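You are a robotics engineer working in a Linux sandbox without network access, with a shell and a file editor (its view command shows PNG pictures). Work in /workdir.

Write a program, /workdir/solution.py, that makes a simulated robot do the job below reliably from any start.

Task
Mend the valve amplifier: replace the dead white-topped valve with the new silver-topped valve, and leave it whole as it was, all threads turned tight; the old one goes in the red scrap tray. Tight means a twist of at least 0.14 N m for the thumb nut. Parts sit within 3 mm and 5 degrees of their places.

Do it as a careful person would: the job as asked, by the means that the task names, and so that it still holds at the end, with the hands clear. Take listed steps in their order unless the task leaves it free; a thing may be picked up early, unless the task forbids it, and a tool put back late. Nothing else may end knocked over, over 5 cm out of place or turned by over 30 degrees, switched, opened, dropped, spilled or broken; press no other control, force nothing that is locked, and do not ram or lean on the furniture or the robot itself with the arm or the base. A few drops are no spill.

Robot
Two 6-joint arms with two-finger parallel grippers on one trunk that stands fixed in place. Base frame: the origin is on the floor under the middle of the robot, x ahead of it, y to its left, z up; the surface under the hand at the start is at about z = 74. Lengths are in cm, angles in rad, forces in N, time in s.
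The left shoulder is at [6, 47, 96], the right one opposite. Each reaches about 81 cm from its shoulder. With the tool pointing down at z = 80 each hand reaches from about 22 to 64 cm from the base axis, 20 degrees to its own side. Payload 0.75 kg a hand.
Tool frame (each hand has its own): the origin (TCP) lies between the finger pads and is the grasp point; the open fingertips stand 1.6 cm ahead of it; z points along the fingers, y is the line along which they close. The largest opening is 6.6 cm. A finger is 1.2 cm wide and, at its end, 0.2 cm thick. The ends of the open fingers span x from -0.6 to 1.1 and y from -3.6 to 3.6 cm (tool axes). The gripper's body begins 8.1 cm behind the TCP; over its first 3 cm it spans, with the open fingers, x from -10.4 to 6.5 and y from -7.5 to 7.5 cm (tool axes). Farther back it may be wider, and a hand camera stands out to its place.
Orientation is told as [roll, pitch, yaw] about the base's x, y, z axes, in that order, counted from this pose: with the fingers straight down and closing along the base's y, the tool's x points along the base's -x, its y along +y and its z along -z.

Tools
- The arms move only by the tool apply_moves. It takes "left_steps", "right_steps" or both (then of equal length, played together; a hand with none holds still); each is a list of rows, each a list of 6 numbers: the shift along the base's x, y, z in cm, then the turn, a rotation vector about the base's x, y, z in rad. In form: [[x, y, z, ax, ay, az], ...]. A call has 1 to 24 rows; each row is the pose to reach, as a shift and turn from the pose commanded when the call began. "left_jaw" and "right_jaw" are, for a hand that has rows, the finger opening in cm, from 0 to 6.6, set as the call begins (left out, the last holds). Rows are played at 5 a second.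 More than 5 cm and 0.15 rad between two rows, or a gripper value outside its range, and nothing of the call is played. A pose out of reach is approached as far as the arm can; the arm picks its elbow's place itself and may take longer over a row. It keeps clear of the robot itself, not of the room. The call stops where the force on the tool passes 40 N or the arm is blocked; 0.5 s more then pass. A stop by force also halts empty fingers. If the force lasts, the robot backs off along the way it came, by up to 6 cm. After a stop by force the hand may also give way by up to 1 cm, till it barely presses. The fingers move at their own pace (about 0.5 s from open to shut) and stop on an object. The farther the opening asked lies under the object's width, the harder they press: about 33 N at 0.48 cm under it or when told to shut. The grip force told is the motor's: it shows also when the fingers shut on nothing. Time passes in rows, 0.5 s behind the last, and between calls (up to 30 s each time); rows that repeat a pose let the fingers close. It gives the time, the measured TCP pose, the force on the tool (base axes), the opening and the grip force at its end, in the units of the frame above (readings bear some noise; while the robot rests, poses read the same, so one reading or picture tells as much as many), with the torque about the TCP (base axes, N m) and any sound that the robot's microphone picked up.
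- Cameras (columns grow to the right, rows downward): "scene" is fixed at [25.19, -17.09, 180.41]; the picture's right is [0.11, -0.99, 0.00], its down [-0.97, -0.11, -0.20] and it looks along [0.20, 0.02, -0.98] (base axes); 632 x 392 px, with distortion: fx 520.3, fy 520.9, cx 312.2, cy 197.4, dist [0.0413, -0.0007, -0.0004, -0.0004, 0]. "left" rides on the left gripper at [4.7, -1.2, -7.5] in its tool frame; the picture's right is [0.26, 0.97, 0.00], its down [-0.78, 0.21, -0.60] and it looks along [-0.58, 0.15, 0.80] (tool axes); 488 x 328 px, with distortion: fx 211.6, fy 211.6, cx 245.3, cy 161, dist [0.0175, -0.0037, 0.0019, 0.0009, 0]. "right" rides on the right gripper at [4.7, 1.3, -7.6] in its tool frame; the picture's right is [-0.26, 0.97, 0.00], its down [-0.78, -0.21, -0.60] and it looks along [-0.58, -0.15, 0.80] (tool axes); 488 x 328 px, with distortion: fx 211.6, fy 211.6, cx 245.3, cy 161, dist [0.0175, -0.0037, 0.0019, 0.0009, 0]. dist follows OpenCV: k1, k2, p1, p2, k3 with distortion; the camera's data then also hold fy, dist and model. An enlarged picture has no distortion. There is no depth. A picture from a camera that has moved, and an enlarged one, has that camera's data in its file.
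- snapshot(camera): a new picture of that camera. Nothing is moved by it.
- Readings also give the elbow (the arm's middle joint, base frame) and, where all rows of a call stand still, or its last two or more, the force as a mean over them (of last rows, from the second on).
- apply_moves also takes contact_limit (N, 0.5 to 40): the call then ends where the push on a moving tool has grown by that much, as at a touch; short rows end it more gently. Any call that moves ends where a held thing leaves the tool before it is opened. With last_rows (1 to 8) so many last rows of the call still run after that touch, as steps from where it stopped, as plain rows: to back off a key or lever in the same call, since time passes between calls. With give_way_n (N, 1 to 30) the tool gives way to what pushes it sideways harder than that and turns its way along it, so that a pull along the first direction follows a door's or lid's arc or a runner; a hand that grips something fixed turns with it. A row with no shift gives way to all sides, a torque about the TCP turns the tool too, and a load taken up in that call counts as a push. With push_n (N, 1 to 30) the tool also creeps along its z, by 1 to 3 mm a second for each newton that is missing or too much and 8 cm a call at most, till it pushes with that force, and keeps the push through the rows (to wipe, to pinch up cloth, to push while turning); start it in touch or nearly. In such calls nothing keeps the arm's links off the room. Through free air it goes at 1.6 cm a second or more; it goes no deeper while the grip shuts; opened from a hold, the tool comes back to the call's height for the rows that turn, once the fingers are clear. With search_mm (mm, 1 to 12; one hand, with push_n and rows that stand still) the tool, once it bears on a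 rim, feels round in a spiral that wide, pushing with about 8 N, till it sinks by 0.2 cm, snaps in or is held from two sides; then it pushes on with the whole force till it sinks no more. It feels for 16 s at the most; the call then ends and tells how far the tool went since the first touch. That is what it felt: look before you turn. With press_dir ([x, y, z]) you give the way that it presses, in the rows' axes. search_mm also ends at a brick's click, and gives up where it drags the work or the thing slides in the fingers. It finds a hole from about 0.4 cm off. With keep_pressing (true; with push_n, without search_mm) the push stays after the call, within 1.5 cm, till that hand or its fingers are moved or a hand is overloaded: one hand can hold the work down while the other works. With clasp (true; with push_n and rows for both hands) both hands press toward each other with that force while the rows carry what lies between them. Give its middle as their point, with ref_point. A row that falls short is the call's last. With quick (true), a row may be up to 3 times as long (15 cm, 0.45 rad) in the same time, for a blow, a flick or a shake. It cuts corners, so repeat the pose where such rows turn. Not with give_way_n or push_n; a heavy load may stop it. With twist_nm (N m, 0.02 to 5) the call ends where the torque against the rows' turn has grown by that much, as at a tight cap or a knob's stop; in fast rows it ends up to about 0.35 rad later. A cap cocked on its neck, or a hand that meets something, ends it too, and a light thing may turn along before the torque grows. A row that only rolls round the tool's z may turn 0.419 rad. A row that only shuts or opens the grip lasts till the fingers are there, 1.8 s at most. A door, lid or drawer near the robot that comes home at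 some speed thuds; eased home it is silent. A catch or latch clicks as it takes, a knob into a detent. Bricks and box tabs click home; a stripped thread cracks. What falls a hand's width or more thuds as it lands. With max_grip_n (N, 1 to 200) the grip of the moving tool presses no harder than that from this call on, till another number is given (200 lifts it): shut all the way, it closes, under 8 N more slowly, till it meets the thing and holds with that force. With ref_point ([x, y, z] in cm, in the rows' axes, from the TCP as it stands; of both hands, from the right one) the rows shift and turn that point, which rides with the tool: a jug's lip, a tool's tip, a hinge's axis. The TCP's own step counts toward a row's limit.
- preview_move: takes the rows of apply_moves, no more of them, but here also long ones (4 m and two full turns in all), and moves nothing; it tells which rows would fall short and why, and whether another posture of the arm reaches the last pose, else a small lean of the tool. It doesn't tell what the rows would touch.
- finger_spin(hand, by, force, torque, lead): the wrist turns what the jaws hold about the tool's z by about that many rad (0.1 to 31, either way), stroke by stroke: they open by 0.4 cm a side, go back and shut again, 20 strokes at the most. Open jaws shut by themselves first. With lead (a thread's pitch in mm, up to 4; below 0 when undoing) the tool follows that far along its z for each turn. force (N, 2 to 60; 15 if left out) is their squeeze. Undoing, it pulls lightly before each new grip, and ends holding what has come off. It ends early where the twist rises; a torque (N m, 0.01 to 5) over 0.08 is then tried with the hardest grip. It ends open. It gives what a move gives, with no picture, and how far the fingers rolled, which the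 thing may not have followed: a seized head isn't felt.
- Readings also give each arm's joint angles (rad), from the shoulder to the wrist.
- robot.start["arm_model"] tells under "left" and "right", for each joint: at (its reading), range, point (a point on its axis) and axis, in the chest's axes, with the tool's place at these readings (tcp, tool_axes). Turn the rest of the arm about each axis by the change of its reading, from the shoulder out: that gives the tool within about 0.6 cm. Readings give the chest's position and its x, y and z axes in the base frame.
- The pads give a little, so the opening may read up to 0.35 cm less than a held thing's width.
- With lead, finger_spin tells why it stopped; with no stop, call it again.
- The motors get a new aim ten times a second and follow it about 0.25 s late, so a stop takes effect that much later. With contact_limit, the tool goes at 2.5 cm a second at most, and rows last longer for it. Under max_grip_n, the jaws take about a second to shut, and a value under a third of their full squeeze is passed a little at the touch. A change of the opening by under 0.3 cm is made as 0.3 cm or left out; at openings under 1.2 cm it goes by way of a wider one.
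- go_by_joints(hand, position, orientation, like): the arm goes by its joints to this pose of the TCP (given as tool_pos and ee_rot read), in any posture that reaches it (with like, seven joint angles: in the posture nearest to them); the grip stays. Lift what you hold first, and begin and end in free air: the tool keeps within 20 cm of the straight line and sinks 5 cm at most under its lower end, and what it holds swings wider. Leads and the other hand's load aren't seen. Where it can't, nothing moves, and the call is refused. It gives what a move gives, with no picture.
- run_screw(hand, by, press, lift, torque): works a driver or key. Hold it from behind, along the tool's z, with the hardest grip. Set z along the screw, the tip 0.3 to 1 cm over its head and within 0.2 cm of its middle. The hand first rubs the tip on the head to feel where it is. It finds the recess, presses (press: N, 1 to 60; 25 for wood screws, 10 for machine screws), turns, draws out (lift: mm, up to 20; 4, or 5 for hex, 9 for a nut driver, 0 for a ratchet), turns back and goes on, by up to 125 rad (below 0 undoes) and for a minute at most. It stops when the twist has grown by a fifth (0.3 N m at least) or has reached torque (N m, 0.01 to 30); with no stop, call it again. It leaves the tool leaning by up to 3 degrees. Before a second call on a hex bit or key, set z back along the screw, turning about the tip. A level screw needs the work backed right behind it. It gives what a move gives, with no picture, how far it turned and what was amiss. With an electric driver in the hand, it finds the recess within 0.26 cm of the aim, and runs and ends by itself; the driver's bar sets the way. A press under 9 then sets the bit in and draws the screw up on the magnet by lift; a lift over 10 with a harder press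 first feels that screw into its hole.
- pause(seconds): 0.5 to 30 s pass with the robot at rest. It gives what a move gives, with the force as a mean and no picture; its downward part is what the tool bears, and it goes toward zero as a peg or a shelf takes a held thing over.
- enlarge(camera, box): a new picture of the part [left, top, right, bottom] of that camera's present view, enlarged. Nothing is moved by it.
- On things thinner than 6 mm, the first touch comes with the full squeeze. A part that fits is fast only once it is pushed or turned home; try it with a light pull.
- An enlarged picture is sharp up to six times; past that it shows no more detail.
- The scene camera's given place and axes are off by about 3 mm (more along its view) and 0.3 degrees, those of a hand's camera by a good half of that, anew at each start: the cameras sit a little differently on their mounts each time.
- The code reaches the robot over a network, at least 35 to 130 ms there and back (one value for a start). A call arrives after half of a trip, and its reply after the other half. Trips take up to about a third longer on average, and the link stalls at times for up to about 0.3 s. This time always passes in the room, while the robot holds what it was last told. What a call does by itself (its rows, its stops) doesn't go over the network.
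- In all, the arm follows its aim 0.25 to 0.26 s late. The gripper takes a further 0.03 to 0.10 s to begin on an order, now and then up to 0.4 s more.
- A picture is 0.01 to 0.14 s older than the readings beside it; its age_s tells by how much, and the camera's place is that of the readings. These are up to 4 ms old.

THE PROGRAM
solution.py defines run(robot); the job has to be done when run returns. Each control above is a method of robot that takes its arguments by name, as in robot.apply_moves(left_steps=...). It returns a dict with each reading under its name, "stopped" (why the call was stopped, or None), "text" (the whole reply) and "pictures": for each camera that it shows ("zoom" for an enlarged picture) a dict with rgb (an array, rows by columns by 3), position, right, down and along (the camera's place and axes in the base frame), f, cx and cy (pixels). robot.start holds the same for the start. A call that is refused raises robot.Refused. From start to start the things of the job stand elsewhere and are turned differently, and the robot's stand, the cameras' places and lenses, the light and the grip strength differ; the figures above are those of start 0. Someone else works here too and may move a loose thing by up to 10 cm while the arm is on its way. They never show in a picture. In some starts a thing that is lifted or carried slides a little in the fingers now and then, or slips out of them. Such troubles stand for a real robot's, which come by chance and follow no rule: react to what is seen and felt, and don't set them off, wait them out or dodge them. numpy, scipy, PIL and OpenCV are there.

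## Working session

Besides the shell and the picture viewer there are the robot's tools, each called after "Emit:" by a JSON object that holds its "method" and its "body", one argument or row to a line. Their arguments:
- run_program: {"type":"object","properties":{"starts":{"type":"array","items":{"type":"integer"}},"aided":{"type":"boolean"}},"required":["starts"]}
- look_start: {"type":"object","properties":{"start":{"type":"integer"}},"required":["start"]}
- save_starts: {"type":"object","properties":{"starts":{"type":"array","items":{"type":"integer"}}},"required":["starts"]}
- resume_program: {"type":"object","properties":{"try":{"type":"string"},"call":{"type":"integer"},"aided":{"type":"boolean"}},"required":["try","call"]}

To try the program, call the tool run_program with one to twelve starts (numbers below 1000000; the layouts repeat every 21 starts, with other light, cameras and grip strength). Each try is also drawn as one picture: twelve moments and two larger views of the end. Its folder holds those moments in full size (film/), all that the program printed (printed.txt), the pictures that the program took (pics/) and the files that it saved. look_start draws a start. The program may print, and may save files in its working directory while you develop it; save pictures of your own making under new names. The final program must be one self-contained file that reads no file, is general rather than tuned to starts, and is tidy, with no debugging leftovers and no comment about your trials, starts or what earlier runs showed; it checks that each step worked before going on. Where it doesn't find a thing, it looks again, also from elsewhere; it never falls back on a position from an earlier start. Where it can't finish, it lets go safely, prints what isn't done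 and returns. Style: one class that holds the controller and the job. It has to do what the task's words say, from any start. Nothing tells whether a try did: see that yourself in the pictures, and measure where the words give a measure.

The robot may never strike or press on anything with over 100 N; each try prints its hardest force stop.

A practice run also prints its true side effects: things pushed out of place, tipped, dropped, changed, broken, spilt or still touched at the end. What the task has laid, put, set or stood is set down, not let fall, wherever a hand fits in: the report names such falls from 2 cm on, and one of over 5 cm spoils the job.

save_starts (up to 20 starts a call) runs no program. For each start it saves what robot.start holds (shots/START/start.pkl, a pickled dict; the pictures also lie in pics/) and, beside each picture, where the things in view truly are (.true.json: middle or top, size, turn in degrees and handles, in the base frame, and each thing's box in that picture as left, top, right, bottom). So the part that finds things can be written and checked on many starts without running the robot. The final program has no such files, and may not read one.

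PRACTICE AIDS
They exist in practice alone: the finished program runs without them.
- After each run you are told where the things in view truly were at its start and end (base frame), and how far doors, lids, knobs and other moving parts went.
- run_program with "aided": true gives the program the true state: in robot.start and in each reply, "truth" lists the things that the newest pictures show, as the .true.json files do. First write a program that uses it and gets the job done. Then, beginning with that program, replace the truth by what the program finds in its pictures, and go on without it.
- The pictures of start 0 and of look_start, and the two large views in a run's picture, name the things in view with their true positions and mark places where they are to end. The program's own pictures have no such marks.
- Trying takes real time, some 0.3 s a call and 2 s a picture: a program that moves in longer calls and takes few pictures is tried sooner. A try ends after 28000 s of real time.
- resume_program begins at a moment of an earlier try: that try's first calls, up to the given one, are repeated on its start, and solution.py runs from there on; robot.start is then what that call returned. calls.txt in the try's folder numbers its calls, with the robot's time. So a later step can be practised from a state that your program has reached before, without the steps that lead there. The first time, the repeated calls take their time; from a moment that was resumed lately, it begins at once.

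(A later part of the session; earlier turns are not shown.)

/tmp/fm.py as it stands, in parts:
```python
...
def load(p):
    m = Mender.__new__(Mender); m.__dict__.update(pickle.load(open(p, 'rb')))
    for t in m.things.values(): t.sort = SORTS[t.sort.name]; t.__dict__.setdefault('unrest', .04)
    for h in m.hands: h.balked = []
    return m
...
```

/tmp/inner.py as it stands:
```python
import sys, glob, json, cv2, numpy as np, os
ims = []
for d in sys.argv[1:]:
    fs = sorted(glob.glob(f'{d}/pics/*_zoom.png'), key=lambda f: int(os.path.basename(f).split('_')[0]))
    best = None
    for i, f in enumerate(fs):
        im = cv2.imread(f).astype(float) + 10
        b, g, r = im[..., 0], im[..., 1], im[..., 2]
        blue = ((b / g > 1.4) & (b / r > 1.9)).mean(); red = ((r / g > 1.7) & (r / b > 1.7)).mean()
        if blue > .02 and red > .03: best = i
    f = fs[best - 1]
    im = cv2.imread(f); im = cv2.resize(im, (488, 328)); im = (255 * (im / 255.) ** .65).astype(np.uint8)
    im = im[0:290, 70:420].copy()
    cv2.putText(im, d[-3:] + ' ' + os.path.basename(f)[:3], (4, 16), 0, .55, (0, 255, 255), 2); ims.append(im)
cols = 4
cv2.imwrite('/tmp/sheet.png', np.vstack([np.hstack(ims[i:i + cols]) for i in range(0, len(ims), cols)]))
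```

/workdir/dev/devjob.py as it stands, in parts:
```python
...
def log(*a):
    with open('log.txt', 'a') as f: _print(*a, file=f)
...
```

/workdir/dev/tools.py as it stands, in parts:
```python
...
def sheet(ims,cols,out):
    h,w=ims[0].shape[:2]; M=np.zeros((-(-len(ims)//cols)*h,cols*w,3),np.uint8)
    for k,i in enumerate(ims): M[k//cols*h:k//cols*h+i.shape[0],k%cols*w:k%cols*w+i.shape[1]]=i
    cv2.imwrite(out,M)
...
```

```bash
cd /workdir && awk '/==== 2 /,/==== 4 /' runs/137_start281/log.txt | grep -E "====|stroke|locate" | cut -c1-150 | head -60; awk '/==== 15 /,/==== 17 /' runs/137_start281/log.txt | grep -E "====|stroke|tighten|locate" | cut -c1-190
```

```text
[117s c99] ==== 2 undo the right nut
  v31 locate r 0.77 n331 far 3.2 [-0.12  0.15 -0.1 ] [-0.8  0.9 -0.7] 
[138s c109] stroke -2.87 2.07 -0.05 [-2.1  0.2 -0.1] tips 0.50 -> 0.66
[143s c111] stroke 2.87 3.29 0.01 [2.3 1.8 0.2] tips 0.66 -> 0.63
[149s c114] stroke -2.87 2.07 -0.01 [8.2 6.  5.3] tips 0.63 -> 0.71
[154s c116] stroke 2.87 3.26 0.0 [6.3 3.6 0.7] tips 0.71 -> 0.71
[159s c118] stroke -2.87 2.07 -0.05 [2.6 2.3 3. ] tips 0.77 -> 0.87
[164s c120] stroke 2.87 3.29 0.03 [-1.5 -1.8 -0.8] tips 0.87 -> 0.81
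[169s c122] stroke -2.87 2.11 -0.09 [2.4 0.8 3. ] tips 0.81 -> 0.87
[174s c124] stroke 2.87 3.29 0.01 [-1.7 -1.9 -0.6] tips 0.81 -> 0.81
[179s c126] stroke -2.87 2.07 -0.03 [1.9 2.  3. ] tips 0.81 -> 0.97
[184s c128] stroke 2.87 3.29 0.0 [2.5 2.2 0.2] tips 0.91 -> 0.91
[189s c130] stroke -2.87 2.07 -0.04 [3.6 1.9 4.3] tips 0.91 -> 0.97
[194s c132] stroke 2.87 3.26 -0.04 [1.1 1.  0.5] tips 0.97 -> 0.91
[199s c134] stroke -2.88 2.07 -0.04 [1.6 1.  1.2] tips 0.91 -> 0.97
[204s c136] stroke 2.88 3.29 -0.01 [1.4 0.  0.4] tips 0.97 -> 0.88
[209s c138] stroke -2.87 2.07 -0.01 [-4.  -2.7 -0.5] tips 0.88 -> 0.88
  v33 locate r 0.84 n213 far 1.7 [-0.08 -0.04  0.16] [-0.3  1.3 -0.1] 
  v34 locate r 0.51 n41 far 1.6 [-0.03 -0.2   0.11] [-0.2 -0.  -0.4] 
  v35 locate r 0.53 n76 far 1.7 [-0.15  0.05  0.19] [ 0.1  0.1 -0.3] 
[229s c154] ==== 3 undo the left nut
  v37 locate r 0.80 n337 far 2.5 [-0.06 -0.03 -0.31] [-0.7  0.9  0.2] 
[251s c169] stroke -2.88 2.07 -0.04 [-11.2 -11.3  -1.6] tips 0.68 -> 0.82
[256s c171] stroke 2.87 3.26 0.0 [13.3 14.5  0.9] tips 0.68 -> 0.58
[262s c174] stroke -2.87 2.07 -0.02 [10.2 10.8  4.4] tips 0.81 -> 0.89
[267s c176] stroke 2.87 3.26 -0.02 [-6.1 -7.2 -2.8] tips 0.86 -> 0.70
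[272s c179] stroke -2.87 2.11 -0.03 [-1.9 -3.7 -0.3] tips 0.84 -> 0.81
[277s c181] stroke 2.87 3.29 0.05 [7.6 9.6 1.9] tips 0.80 -> 0.93
[283s c183] stroke -2.87 2.07 -0.07 [7.4 8.  1. ] tips 0.99 -> 0.93
[288s c185] stroke 2.88 3.29 0.02 [-10.4 -10.1  -2.9] tips 0.93 -> 1.23
[298s c192] stroke -2.87 2.07 0.0 [0.1 0.2 0.3] tips 0.60 -> 0.71
[303s c194] stroke 2.87 3.29 0.02 [12.5 13.   1.3] tips 0.71 -> 0.47
[310s c198] stroke -2.88 2.07 -0.03 [15.5 17.8  5. ] tips 0.96 -> 0.89
[315s c200] stroke 2.87 3.26 0.0 [-7.3 -8.5 -2.7] tips 0.84 -> 1.04
[320s c202] stroke -2.88 2.07 -0.01 [6.  5.9 1.2] tips 0.92 -> 1.04
[325s c204] stroke 2.87 3.26 -0.01 [-11.3 -12.4  -3.8] tips 0.76 -> 1.19
[336s c211] stroke -2.87 2.11 0.01 [2.8 3.7 0.3] tips 0.92 -> 0.95
  v39 locate r 0.83 n183 far 0.7 [0.   0.02 0.09] [ 0.2  0.4 -0.7] 
  v40 locate r 0.77 n36 far 1.4 [-0.09 -0.05  0.16] [-0.1 -0.  -0.1] 
  v41 locate r 0.71 n48 far 1.3 [0.04 0.12 0.09] [ 0.2 -0.1 -0.8] 
[357s c226] ==== 4 lift the cage off
[791s c603] ==== 15 tighten the right nut
  v127 locate r 0.77 n57 far 1.3 [-0.18  0.13  0.05] [ 0.1  0.2 -0.3] 
  v129 locate r 0.80 n305 far 4.1 [-0.03  0.18  0.06] [-0.9 -0.2  0.2] 
  v131 locate r 0.85 n270 far 0.6 [ 0.01 -0.02  0.01] [-0.   0.1 -0.1] 
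  v133 locate r 0.86 n214 far 0.5 [ 0.04 -0.11  0.01] [-0.1 -0.1 -0. ] 
[839s c639] stroke -2.88 3.29 0.02 [ 5.   4.1 -0.6] tips 0.81 -> 0.81
[844s c641] stroke 2.87 2.11 0.09 [5.3 3.4 0.9] tips 0.81 -> 0.81
[849s c643] stroke -2.87 3.29 -0.02 [3.4 2.5 0. ] tips 0.75 -> 0.92
[854s c645] stroke 2.87 2.07 0.03 [4.8 3.  0.8] tips 0.92 -> 0.81
[859s c647] stroke -2.87 3.26 -0.06 [3.6 2.2 0.9] tips 0.86 -> 0.86
[864s c649] stroke 2.87 2.07 0.04 [ 7.   4.7 -0.6] tips 0.80 -> 0.80
[869s c651] stroke -2.87 3.29 -0.04 [ 4.   2.6 -1.4] tips 0.80 -> 0.80
[874s c653] stroke 2.87 2.11 0.04 [-2.4 -1.4  0.2] tips 0.80 -> 0.86
[879s c655] stroke -2.87 3.29 -0.02 [5.6 3.3 0.7] tips 0.86 -> 0.92
[885s c658] stroke 2.87 2.07 0.03 [11.   6.4  2.2] tips 0.87 -> 0.87
[890s c660] stroke -2.87 3.29 0.01 [ 3.   1.4 -0.2] tips 0.86 -> 0.86
[906s c680] tighten True [ 0.    0.04  0.04  0.06  0.09  0.03  0.03  0.06  0.05  0.07  0.04 -0.01  0.09  0.15  0.24  0.18  0.27  0.19  0.26] 2.07 32.7
[910s c682] stroke -2.88 3.26 -0.02 [ 5.4  3.9 -0.1] tips 0.93 -> 0.93
[913s c685] tighten True [0.26 0.31] 2.07 32.8
[916s c687] ==== 16 tighten the left nut
  v134 locate r 0.73 n55 far 1.9 [-0.07 -0.29  0.1 ] [-0.5  0.1  0.1] 
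  v136 locate r 0.69 n272 far 2.5 [-0.03  0.08 -0.09] [-0.5 -0.2 -0.6] 
  v138 locate r 0.71 n277 far 0.9 [ 0.02 -0.03 -0.04] [-0.1  0.1 -0.1] 
  v140 locate r 0.77 n195 far 0.7 [-0.04 -0.04 -0.04] [ 0.2  0.  -0.1] 
[972s c726] stroke -2.87 3.29 0.04 [13.  13.6  1.1] tips 0.95 -> 0.68
[978s c729] stroke 2.87 2.04 0.01 [-11.4 -12.3   0.3] tips 0.72 -> 0.70
[983s c731] stroke -2.88 3.37 -0.02 [ 8.7 10.1  3.1] tips 0.84 -> 0.93
[988s c733] stroke 2.87 2.11 0.0 [-1.9 -1.2  0.6] tips 1.05 -> 1.00
[993s c735] stroke -2.88 3.29 0.01 [-9.8 -9.9 -3.4] tips 1.00 -> 0.96
[998s c737] stroke 2.86 2.07 0.02 [-6.2 -5.2  0.4] tips 0.64 -> 0.64
[1006s c741] stroke -2.88 3.29 -0.01 [12.3 12.8  1.6] tips 1.12 -> 0.97
[1011s c744] stroke 2.87 2.04 0.02 [ 9.8 12.   3.9] tips 0.94 -> 0.94
[1016s c746] stroke -2.88 3.26 -0.01 [13.6 15.4  0.8] tips 0.88 -> 0.61
[1022s c749] stroke 2.87 2.11 0.01 [-4.5 -4.6  0.1] tips 0.75 -> 0.66
[1027s c751] stroke -2.87 3.29 0.02 [11.9 12.   3. ] tips 0.71 -> 0.80
[1047s c775] tighten False [0.03 0.06 0.05 0.09 0.02 0.04 0.02 0.03 0.01 0.02 0.08 0.02 0.04 0.01 0.1  0.11 0.09 0.06 0.06 0.06 0.05 0.03 0.03] 2.07 33.0
[1052s c777] stroke -2.88 3.29 -0.03 [-4.4 -4.4 -2.7] tips 1.01 -> 0.87
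[1057s c783] tighten True [0.09 0.17 0.24 0.29 0.26] 2.07 32.4
[1060s c785] stroke -2.88 3.26 0.01 [12.6 15.3  2. ] tips 0.94 -> 0.61
[1063s c788] tighten True [0.26 0.32] 2.07 33.1
[1065s c790] ==== 17 put the dead valve in the tray
```

```bash
cd /workdir && python3 - <<'EOF'
import cv2, numpy as np
ims = [cv2.imread(f'runs/{d}/film.png')[600:] for d in ('137_start281', '136_start270', '135_start267')]
cv2.imwrite('/tmp/sheet.png', np.vstack(ims))
EOF
```

```text
(no output)
```

View /tmp/sheet.png

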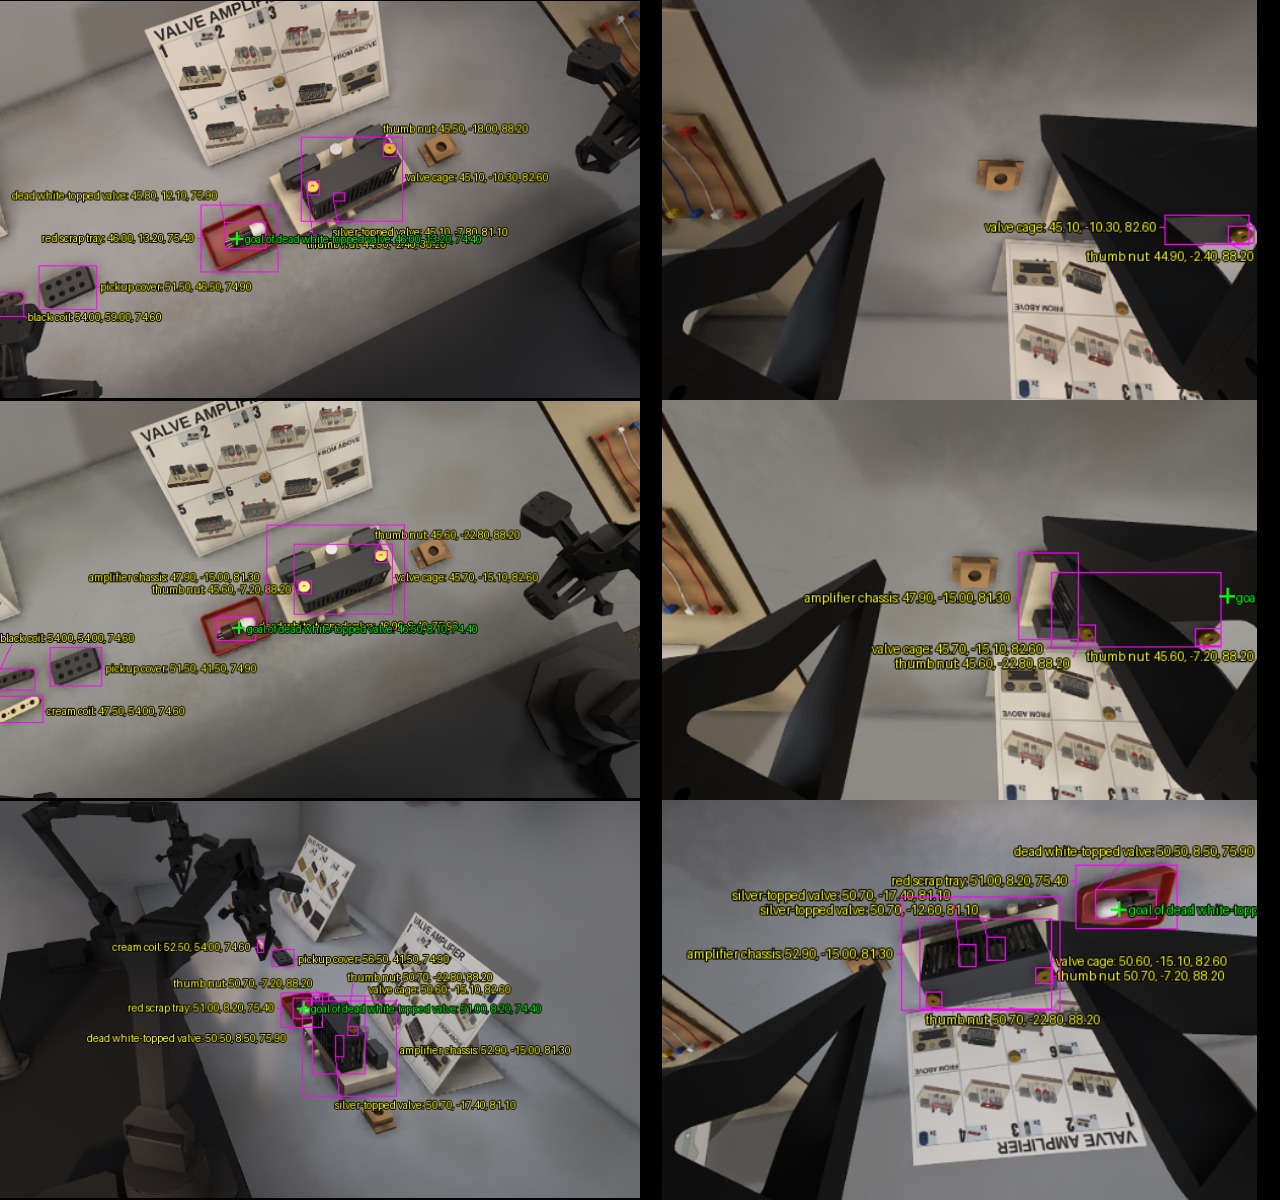

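```bash
cd /workdir && cmp solution.py /tmp/cand_130.py && echo clean
```

```text
clean
```

Emit:
{"method": "run_program", "body": {
  "starts": [282,283,284,285,286,287,288,289,290,291,292,293]
}}

```text
start 282: the program ran to its end; ended at 1188 s after 833 calls; force stops 0; side effects: none; picture: runs/138_start282/film.png
truly, at the start (base frame, cm): valve cage middle [45.7, -10.0, 82.6], turned -90.0 degrees; silver-topped valve middle [45.7, -7.6, 81.1], turned -90.0 degrees; silver-topped valve middle [51.1, -30.2, 75.5], turned -53.0 degrees; thumb nut middle [45.7, -2.2, 88.2], turned -90.0 degrees; thumb nut middle [45.7, -17.8, 88.2], turned -90.0 degrees; dead white-topped valve middle [45.7, -12.4, 81.1], turned -90.0 degrees; amp scrap top [46.0, 13.2, 74.4], turned -90.0 degrees; red scrap tray middle [46.0, 13.2, 75.4], turned -90.0 degrees; amplifier chassis middle [47.9, -10.0, 81.3], turned -90.0 degrees; amplifier leaflet middle [73.0, -19.1, 87.3], turned -90.0 degrees
truly, at the end (base frame, cm): valve cage middle [45.6, -10.0, 82.6], turned -90.0 degrees; silver-topped valve middle [45.6, -7.6, 81.1], turned -90.0 degrees; thumb nut middle [45.6, -2.2, 88.2], turned 95.0 degrees; thumb nut middle [45.7, -17.8, 88.2], turned -3.0 degrees; dead white-topped valve middle [45.5, 12.3, 75.9], turned -178.0 degrees; amp scrap top [46.2, 13.1, 74.4], turned -90.0 degrees; pickup cover middle [51.5, 46.5, 74.9], turned -90.0 degrees; cream coil middle [47.5, 59.0, 74.6], turned -86.0 degrees; black coil middle [54.0, 59.0, 74.6], turned -93.0 degrees; red scrap tray middle [46.2, 13.1, 75.4], turned -90.0 degrees
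The amplifier is mended.

start 283: the program ran to its end; ended at 1153 s after 836 calls; force stops 0; side effects: none; picture: runs/138_start283/film.png
truly, at the start (base frame, cm): valve cage middle [45.7, -5.0, 82.6], turned -90.0 degrees; silver-topped valve middle [45.7, -2.6, 81.1], turned -90.0 degrees; silver-topped valve middle [53.0, -35.3, 75.5], turned 24.0 degrees; thumb nut middle [45.7, 2.8, 88.2], turned -90.0 degrees; thumb nut middle [45.7, -12.8, 88.2], turned -90.0 degrees; dead white-topped valve middle [45.7, -7.4, 81.1], turned -90.0 degrees; amp scrap top [46.0, 18.2, 74.4], turned -90.0 degrees; amplifier chassis middle [47.9, -5.0, 81.3], turned -90.0 degrees; red scrap tray middle [46.0, 18.2, 75.4], turned -90.0 degrees
truly, at the end (base frame, cm): valve cage middle [45.6, -5.0, 82.6], turned -90.0 degrees; silver-topped valve middle [45.7, -7.4, 81.1], turned -43.0 degrees; thumb nut middle [45.6, 2.8, 88.2], turned -23.0 degrees; thumb nut middle [45.7, -12.8, 88.2], turned -7.0 degrees; dead white-topped valve middle [45.0, 18.1, 75.9], turned 180.0 degrees; amp scrap top [46.2, 18.2, 74.4], turned -90.0 degrees; red scrap tray middle [46.2, 18.2, 75.4], turned -90.0 degrees; cream coil middle [47.5, 64.0, 74.6], turned -86.0 degrees
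Trouble: the left nut is not where it was.
The amplifier is mended.

start 284: the program ran to its end; ended at 1040 s after 760 calls; force stops 0; side effects: none; picture: runs/138_start284/film.png
truly, at the start (base frame, cm): valve cage middle [45.7, -15.0, 82.6], turned -90.0 degrees; silver-topped valve middle [45.7, -12.6, 81.1], turned -90.0 degrees; silver-topped valve middle [57.2, -36.1, 75.5], turned 98.0 degrees; thumb nut middle [45.7, -7.2, 88.2], turned -90.0 degrees; thumb nut middle [45.7, -22.8, 88.2], turned -90.0 degrees; dead white-topped valve middle [45.7, -17.4, 81.1], turned -90.0 degrees; amp scrap top [46.0, 8.2, 74.4], turned -90.0 degrees; red scrap tray middle [46.0, 8.2, 75.4], turned -90.0 degrees; amplifier chassis middle [48.0, -15.0, 81.3], turned -90.0 degrees
truly, at the end (base frame, cm): valve cage middle [45.4, -15.1, 82.6], turned -89.0 degrees; thumb nut middle [45.4, -7.3, 88.2], turned -45.0 degrees; thumb nut middle [45.6, -22.8, 88.2], turned -51.0 degrees; dead white-topped valve middle [45.4, 10.0, 75.9], turned -177.0 degrees; amp scrap top [46.0, 8.2, 74.4], turned -90.0 degrees; pickup cover middle [51.5, 41.5, 74.9], turned -90.0 degrees; cream coil middle [47.5, 54.0, 74.6], turned -86.0 degrees; amplifier chassis middle [47.8, -15.0, 81.3], turned -89.0 degrees
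The amplifier is mended.

start 285: the program ran to its end; ended at 1254 s after 880 calls; force stops 0; side effects: none; picture: runs/138_start285/film.png
truly, at the start (base frame, cm): valve cage middle [45.7, -5.0, 82.6], turned -90.0 degrees; silver-topped valve middle [45.7, -2.6, 81.1], turned -90.0 degrees; silver-topped valve middle [32.3, 1.4, 75.5], turned -62.0 degrees; thumb nut middle [45.7, 2.8, 88.2], turned -90.0 degrees; thumb nut middle [45.7, -12.8, 88.2], turned -90.0 degrees; dead white-topped valve middle [45.7, -7.4, 81.1], turned -90.0 degrees; amp scrap top [46.0, 18.2, 74.4], turned -90.0 degrees; amplifier chassis middle [48.0, -5.0, 81.3], turned -90.0 degrees; red scrap tray middle [46.0, 18.2, 75.4], turned -90.0 degrees
truly, at the end (base frame, cm): valve cage middle [45.6, -5.0, 82.6], turned -90.0 degrees; silver-topped valve middle [45.6, -2.6, 81.1], turned -90.0 degrees; silver-topped valve middle [45.6, -7.4, 81.1], turned 47.0 degrees; thumb nut middle [45.6, 2.8, 88.2], turned 110.0 degrees; thumb nut middle [45.6, -12.8, 88.2], turned -56.0 degrees; dead white-topped valve middle [43.6, 19.1, 75.9], turned 179.0 degrees; amp scrap top [46.0, 18.2, 74.4], turned -90.0 degrees; pickup cover middle [51.5, 51.5, 74.9], turned -90.0 degrees; red scrap tray middle [46.0, 18.2, 75.4], turned -90.0 degrees; cream coil middle [47.5, 64.0, 74.6], turned -86.0 degrees
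Trouble: the left hand does not get to its place.
Trouble: the right valve is not where it was.
The amplifier is mended.

start 286: the program ran to its end; ended at 1246 s after 891 calls; force stops 0; side effects: none; picture: runs/138_start286/film.png
truly, at the start (base frame, cm): valve cage middle [45.7, -15.0, 82.6], turned -90.0 degrees; silver-topped valve middle [45.7, -12.6, 81.1], turned -90.0 degrees; silver-topped valve middle [53.3, -35.6, 75.5], turned -55.0 degrees; thumb nut middle [45.7, -7.2, 88.2], turned -90.0 degrees; thumb nut middle [45.7, -22.8, 88.2], turned -90.0 degrees; dead white-topped valve middle [45.7, -17.4, 81.1], turned -90.0 degrees; amp scrap top [46.0, 8.2, 74.4], turned -90.0 degrees; red scrap tray middle [46.0, 8.2, 75.4], turned -90.0 degrees; amplifier chassis middle [47.9, -15.0, 81.3], turned -90.0 degrees
truly, at the end (base frame, cm): valve cage middle [45.6, -15.1, 82.6], turned -89.0 degrees; silver-topped valve middle [45.5, -12.7, 81.1], turned -90.0 degrees; silver-topped valve middle [45.6, -17.5, 81.1], turned -1.0 degrees; thumb nut middle [45.5, -7.3, 88.2], turned 4.0 degrees; thumb nut middle [45.6, -22.9, 88.2], turned -1.0 degrees; dead white-topped valve middle [45.7, 9.8, 75.9], turned -178.0 degrees; amp scrap top [46.0, 8.2, 74.4], turned -90.0 degrees; pickup cover middle [51.5, 41.5, 74.9], turned -90.0 degrees; cream coil middle [47.5, 54.0, 74.6], turned -86.0 degrees; black coil middle [54.0, 54.0, 74.6], turned -93.0 degrees; amplifier chassis middle [47.8, -15.1, 81.3], turned -90.0 degrees
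Trouble: the cage is not where it was.
The amplifier is mended.

start 287: the program ran to its end; ended at 1069 s after 777 calls; force stops 0; side effects: none; picture: runs/138_start287/film.png
truly, at the start (base frame, cm): valve cage middle [45.7, -5.0, 82.6], turned -90.0 degrees; silver-topped valve middle [45.7, -2.6, 81.1], turned -90.0 degrees; silver-topped valve middle [57.2, -26.0, 75.5], turned -81.0 degrees; thumb nut middle [45.7, 2.8, 88.2], turned -90.0 degrees; thumb nut middle [45.7, -12.8, 88.2], turned -90.0 degrees; dead white-topped valve middle [45.7, -7.4, 81.1], turned -90.0 degrees; amp scrap top [46.0, 18.2, 74.4], turned -90.0 degrees; red scrap tray middle [46.0, 18.2, 75.4], turned -90.0 degrees; amplifier chassis middle [48.0, -5.0, 81.3], turned -90.0 degrees
truly, at the end (base frame, cm): valve cage middle [45.7, -5.0, 82.6], turned -90.0 degrees; silver-topped valve middle [45.7, -2.6, 81.1], turned -90.0 degrees; thumb nut middle [45.7, 2.8, 88.2], turned 118.0 degrees; thumb nut middle [45.7, -12.8, 88.2], turned -4.0 degrees; dead white-topped valve middle [45.5, 19.1, 75.9], turned -178.0 degrees; amp scrap top [46.0, 18.2, 74.4], turned -90.0 degrees; pickup cover middle [51.5, 51.5, 74.9], turned -90.0 degrees; red scrap tray middle [46.0, 18.2, 75.4], turned -90.0 degrees; cream coil middle [47.5, 64.0, 74.6], turned -86.0 degrees
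The amplifier is mended.

start 288: the program ran to its end; ended at 1200 s after 849 calls; force stops 0; side effects: none; picture: runs/138_start288/film.png
truly, at the start (base frame, cm): valve cage middle [50.7, -15.0, 82.6], turned -90.0 degrees; silver-topped valve middle [50.7, -12.6, 81.1], turned -90.0 degrees; silver-topped valve middle [56.6, -41.4, 75.5], turned -109.0 degrees; thumb nut middle [50.7, -7.2, 88.2], turned -90.0 degrees; thumb nut middle [50.7, -22.8, 88.2], turned -90.0 degrees; dead white-topped valve middle [50.7, -17.4, 81.1], turned -90.0 degrees; amp scrap top [51.0, 8.2, 74.4], turned -90.0 degrees; amplifier chassis middle [52.9, -15.0, 81.3], turned -90.0 degrees; red scrap tray middle [51.0, 8.2, 75.4], turned -90.0 degrees
truly, at the end (base frame, cm): valve cage middle [50.6, -15.0, 82.6], turned -90.0 degrees; silver-topped valve middle [50.6, -17.4, 81.1], turned -1.0 degrees; thumb nut middle [50.6, -7.2, 88.2], turned 50.0 degrees; thumb nut middle [50.6, -22.8, 88.2], turned 0.0 degrees; dead white-topped valve middle [50.4, 7.7, 75.9], turned -177.0 degrees; amp scrap top [51.0, 8.2, 74.4], turned -90.0 degrees; pickup cover middle [56.5, 41.5, 74.9], turned -90.0 degrees; cream coil middle [52.5, 54.0, 74.6], turned -86.0 degrees
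The amplifier is mended.

start 289: the program ran to its end; ended at 1186 s after 900 calls; force stops 0; side effects: none; picture: runs/138_start289/film.png
truly, at the start (base frame, cm): valve cage middle [45.7, -5.0, 82.6], turned -90.0 degrees; silver-topped valve middle [45.7, -2.6, 81.1], turned -90.0 degrees; silver-topped valve middle [37.1, -33.7, 75.5], turned -41.0 degrees; thumb nut middle [45.7, 2.8, 88.2], turned -90.0 degrees; thumb nut middle [45.7, -12.8, 88.2], turned -90.0 degrees; dead white-topped valve middle [45.7, -7.4, 81.1], turned -90.0 degrees; amp scrap top [46.0, 18.2, 74.4], turned -90.0 degrees; amplifier chassis middle [48.0, -5.0, 81.3], turned -90.0 degrees; red scrap tray middle [46.0, 18.2, 75.4], turned -90.0 degrees
truly, at the end (base frame, cm): valve cage middle [45.5, -5.1, 82.6], turned -90.0 degrees; silver-topped valve middle [45.6, -2.6, 81.1], turned -90.0 degrees; thumb nut middle [45.6, 2.8, 88.2], turned 111.0 degrees; thumb nut middle [45.6, -12.8, 88.2], turned -49.0 degrees; dead white-topped valve middle [45.7, 18.9, 75.9], turned -179.0 degrees; amp scrap top [46.0, 18.2, 74.4], turned -90.0 degrees; pickup cover middle [51.5, 51.5, 74.9], turned -90.0 degrees; red scrap tray middle [46.0, 18.2, 75.4], turned -90.0 degrees; cream coil middle [47.5, 64.0, 74.6], turned -86.0 degrees
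The amplifier is mended.

start 290: the program ran to its end; ended at 1065 s after 814 calls; force stops 0; side effects: none; picture: runs/138_start290/film.png
truly, at the start (base frame, cm): valve cage middle [45.7, -15.0, 82.6], turned -90.0 degrees; silver-topped valve middle [45.7, -12.6, 81.1], turned -90.0 degrees; silver-topped valve middle [54.9, -38.3, 75.5], turned 155.0 degrees; thumb nut middle [45.7, -7.2, 88.2], turned -90.0 degrees; thumb nut middle [45.7, -22.8, 88.2], turned -90.0 degrees; dead white-topped valve middle [45.7, -17.4, 81.1], turned -90.0 degrees; amp scrap top [46.0, 8.2, 74.4], turned -90.0 degrees; red scrap tray middle [46.0, 8.2, 75.4], turned -90.0 degrees; amplifier chassis middle [47.9, -15.0, 81.3], turned -90.0 degrees
truly, at the end (base frame, cm): valve cage middle [45.6, -15.0, 82.6], turned -90.0 degrees; silver-topped valve middle [45.7, -12.6, 81.1], turned -90.0 degrees; silver-topped valve middle [45.7, -17.4, 81.1], turned 2.0 degrees; thumb nut middle [45.7, -7.2, 88.2], turned 1.0 degrees; thumb nut middle [45.7, -22.8, 88.2], turned 0.0 degrees; dead white-topped valve middle [45.5, 7.9, 75.9], turned -178.0 degrees; amp scrap top [46.0, 8.2, 74.4], turned -90.0 degrees; pickup cover middle [51.5, 41.5, 74.9], turned -90.0 degrees; cream coil middle [47.5, 54.0, 74.6], turned -86.0 degrees; black coil middle [54.0, 54.0, 74.6], turned -93.0 degrees; amplifier chassis middle [47.9, -15.0, 81.3], turned -90.0 degrees
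The amplifier is mended.

start 291: the program ran to its end; ended at 1088 s after 785 calls; force stops 0; side effects: none; picture: runs/138_start291/film.png
truly, at the start (base frame, cm): valve cage middle [45.7, -15.0, 82.6], turned -90.0 degrees; silver-topped valve middle [45.7, -12.6, 81.1], turned -90.0 degrees; silver-topped valve middle [30.9, -18.3, 75.5], turned 175.0 degrees; thumb nut middle [45.7, -7.2, 88.2], turned -90.0 degrees; thumb nut middle [45.7, -22.8, 88.2], turned -90.0 degrees; dead white-topped valve middle [45.7, -17.4, 81.1], turned -90.0 degrees; amp scrap top [46.0, 8.2, 74.4], turned -90.0 degrees; amplifier chassis middle [47.9, -15.0, 81.3], turned -90.0 degrees; red scrap tray middle [46.0, 8.2, 75.4], turned -90.0 degrees; amplifier leaflet middle [74.1, -10.3, 87.3], turned -89.0 degrees
truly, at the end (base frame, cm): valve cage middle [45.5, -15.1, 82.6], turned -90.0 degrees; silver-topped valve middle [45.6, -17.5, 81.1], turned 44.0 degrees; thumb nut middle [45.5, -7.3, 88.2], turned -5.0 degrees; thumb nut middle [45.6, -22.9, 88.2], turned -9.0 degrees; dead white-topped valve middle [44.1, 7.3, 75.9], turned -179.0 degrees; amp scrap top [46.0, 8.2, 74.4], turned -90.0 degrees; pickup cover middle [51.5, 41.5, 74.9], turned -90.0 degrees; cream coil middle [47.5, 54.0, 74.6], turned -86.0 degrees; black coil middle [54.0, 54.0, 74.6], turned -93.0 degrees; amplifier chassis middle [47.8, -15.0, 81.3], turned -90.0 degrees
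Trouble: the right valve is not where it was.
The amplifier is mended.

start 292: the program ran to its end; ended at 1083 s after 820 calls; force stops 0; side effects: none; picture: runs/138_start292/film.png
truly, at the start (base frame, cm): valve cage middle [50.7, -15.0, 82.6], turned -90.0 degrees; silver-topped valve middle [50.7, -12.6, 81.1], turned -90.0 degrees; silver-topped valve middle [35.5, -33.9, 75.5], turned 104.0 degrees; thumb nut middle [50.7, -7.2, 88.2], turned -90.0 degrees; thumb nut middle [50.7, -22.8, 88.2], turned -90.0 degrees; dead white-topped valve middle [50.7, -17.4, 81.1], turned -90.0 degrees; amp scrap top [51.0, 8.2, 74.4], turned -90.0 degrees; red scrap tray middle [51.0, 8.2, 75.4], turned -90.0 degrees; amplifier chassis middle [52.9, -15.0, 81.3], turned -90.0 degrees
truly, at the end (base frame, cm): valve cage middle [50.5, -15.1, 82.6], turned -89.0 degrees; silver-topped valve middle [50.6, -17.4, 81.1], turned -1.0 degrees; thumb nut middle [50.5, -7.2, 88.2], turned 71.0 degrees; thumb nut middle [50.6, -22.8, 88.2], turned -2.0 degrees; dead white-topped valve middle [50.9, 6.9, 75.9], turned -178.0 degrees; amp scrap top [51.2, 8.2, 74.4], turned -90.0 degrees; pickup cover middle [56.5, 41.5, 74.9], turned -90.0 degrees
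The amplifier is mended.

start 293: the program ran to its end; ended at 1160 s after 879 calls; force stops 0; side effects: none; picture: runs/138_start293/film.png
truly, at the start (base frame, cm): valve cage middle [45.7, -5.0, 82.6], turned -90.0 degrees; silver-topped valve middle [45.7, -2.6, 81.1], turned -90.0 degrees; silver-topped valve middle [35.2, 2.1, 75.5], turned -29.0 degrees; thumb nut middle [45.7, 2.8, 88.2], turned -90.0 degrees; thumb nut middle [45.7, -12.8, 88.2], turned -90.0 degrees; dead white-topped valve middle [45.7, -7.4, 81.1], turned -90.0 degrees; amp scrap top [46.0, 18.2, 74.4], turned -90.0 degrees; amplifier chassis middle [48.0, -5.0, 81.3], turned -90.0 degrees; red scrap tray middle [46.0, 18.2, 75.4], turned -90.0 degrees; amplifier leaflet middle [70.5, -11.6, 87.3], turned -95.0 degrees
truly, at the end (base frame, cm): valve cage middle [45.6, -5.1, 82.6], turned -90.0 degrees; silver-topped valve middle [45.6, -2.6, 81.1], turned -90.0 degrees; silver-topped valve middle [45.6, -7.4, 81.1], turned 178.0 degrees; thumb nut middle [45.6, 2.8, 88.2], turned 147.0 degrees; thumb nut middle [45.6, -12.8, 88.2], turned 0.0 degrees; dead white-topped valve middle [43.7, 18.3, 75.9], turned -178.0 degrees; amp scrap top [46.0, 18.2, 74.4], turned -90.0 degrees; pickup cover middle [51.5, 51.5, 74.9], turned -90.0 degrees; red scrap tray middle [46.0, 18.2, 75.4], turned -90.0 degrees; cream coil middle [47.5, 64.0, 74.6], turned -86.0 degrees
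Trouble: the new valve is not where it was.
The amplifier is mended.
```

```bash
cd /workdir && python3 /tmp/inner.py runs/138_start*; python3 -c "
import cv2; im=cv2.imread('/tmp/sheet.png'); cv2.imwrite('/tmp/in138.png', cv2.resize(im,None,fx=.75,fy=.75,interpolation=cv2.INTER_AREA))"
cat > /tmp/lefts.py <<'EOF'
import sys, glob, json, cv2, numpy as np, os
rows = []
for d in sys.argv[1:]:
    fs = sorted(glob.glob(f'{d}/pics/*_zoom.png'), key=lambda f: int(os.path.basename(f).split('_')[0]))
    pick = []
    for i, f in enumerate(fs):
        im = cv2.imread(f).astype(float) + 10
        b, g, r = im[..., 0], im[..., 1], im[..., 2]
        tray = ((r / g > 2.1) & (r / b > 2.1) & (np.abs(np.log(b / g)) < .15)).mean()
        pos = json.load(open(f[:-4] + '.json'))['position']
        if tray > .04 and pos[1] > 0 and int(os.path.basename(f).split('_')[0]) > 150: pick.append(f)
    print(d, [os.path.basename(f)[:3] for f in pick])
    ims = []
    for f in pick[-6:]:
        im = cv2.resize(cv2.imread(f), (244, 164)); im = (255 * (im / 255.) ** .65).astype(np.uint8)
        cv2.putText(im, d[-3:] + ' ' + os.path.basename(f)[:3], (4, 16), 0, .5, (0, 255, 255), 2); ims.append(im)
    rows.append(np.hstack(ims + [ims[0] * 0] * (6 - len(ims))))
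cv2.imwrite('/tmp/sheet.png', np.vstack(rows))
EOF
python3 /tmp/lefts.py runs/136_start277 runs/138_start285 runs/138_start291
```

```text
runs/136_start277 ['424', '433', '434', '438', '441']
runs/138_start285 ['463', '471', '472', '476', '811']
runs/138_start291 ['400', '402', '411', '412', '415', '416']
```

View /tmp/in138.png

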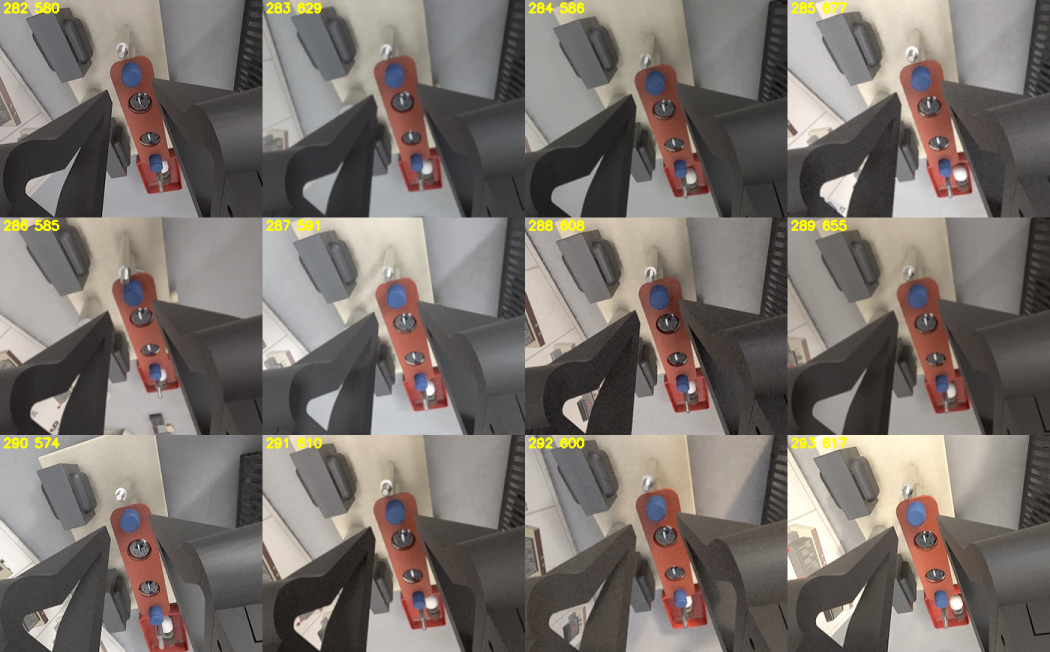

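View /tmp/sheet.png

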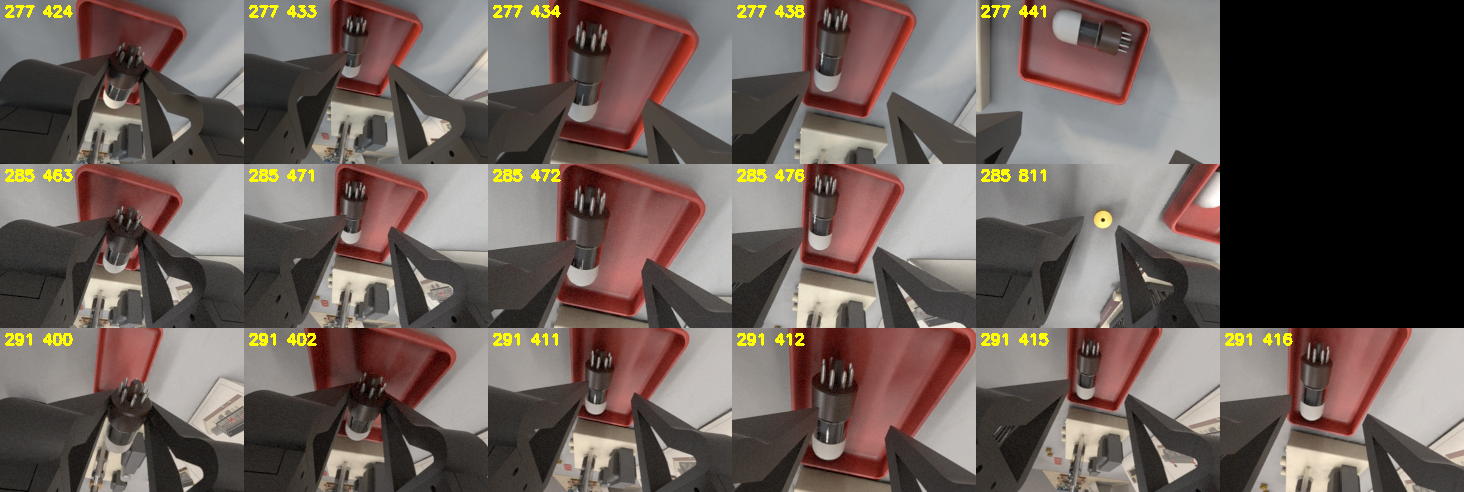

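```bash
cd /workdir && cmp solution.py runs/138_start293/solution.py && cmp solution.py runs/130_start258/solution.py && python3 -m py_compile solution.py && echo "identical to tested, compiles"; grep -nE "open\(|pickle|truth|imwrite|/tmp|/workdir|^class |^import|^from" solution.py; cat runs/13[068]_start*/printed.txt | sed -E 's/\(stopped in row [0-9]+ \((right|left) hand\): //' | cut -c1-80 | sort | uniq -c | sort -rn
```

```text
identical to tested, compiles
10:from contextlib import suppress
11:from functools import lru_cache
12:from itertools import product, takewhile
13:from types import SimpleNamespace as Record
15:import cv2
16:import numpy as np
17:from scipy.spatial import ConvexHull
18:from scipy.spatial.transform import Rotation
716:class Trouble(Exception):
720:class Mender:
     36 The amplifier is mended.
      5 Trouble: the retainer is not where it was.
      3 Trouble: the right valve is not where it was.
      3 Trouble: the right arm was stopped the held thing left the tool; the commanded p
      3 Trouble: the new valve is not where it was.
      2 Trouble: the right hand does not get to its place.
      2 Trouble: the right arm was stopped the force on the tool passed its limit at 40 
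      2 Trouble: the left nut is not where it was.
      1 Trouble: the left hand does not get to its place.
      1 Trouble: the left cap is not where it was.
      1 Trouble: the cage is not where it was.
```

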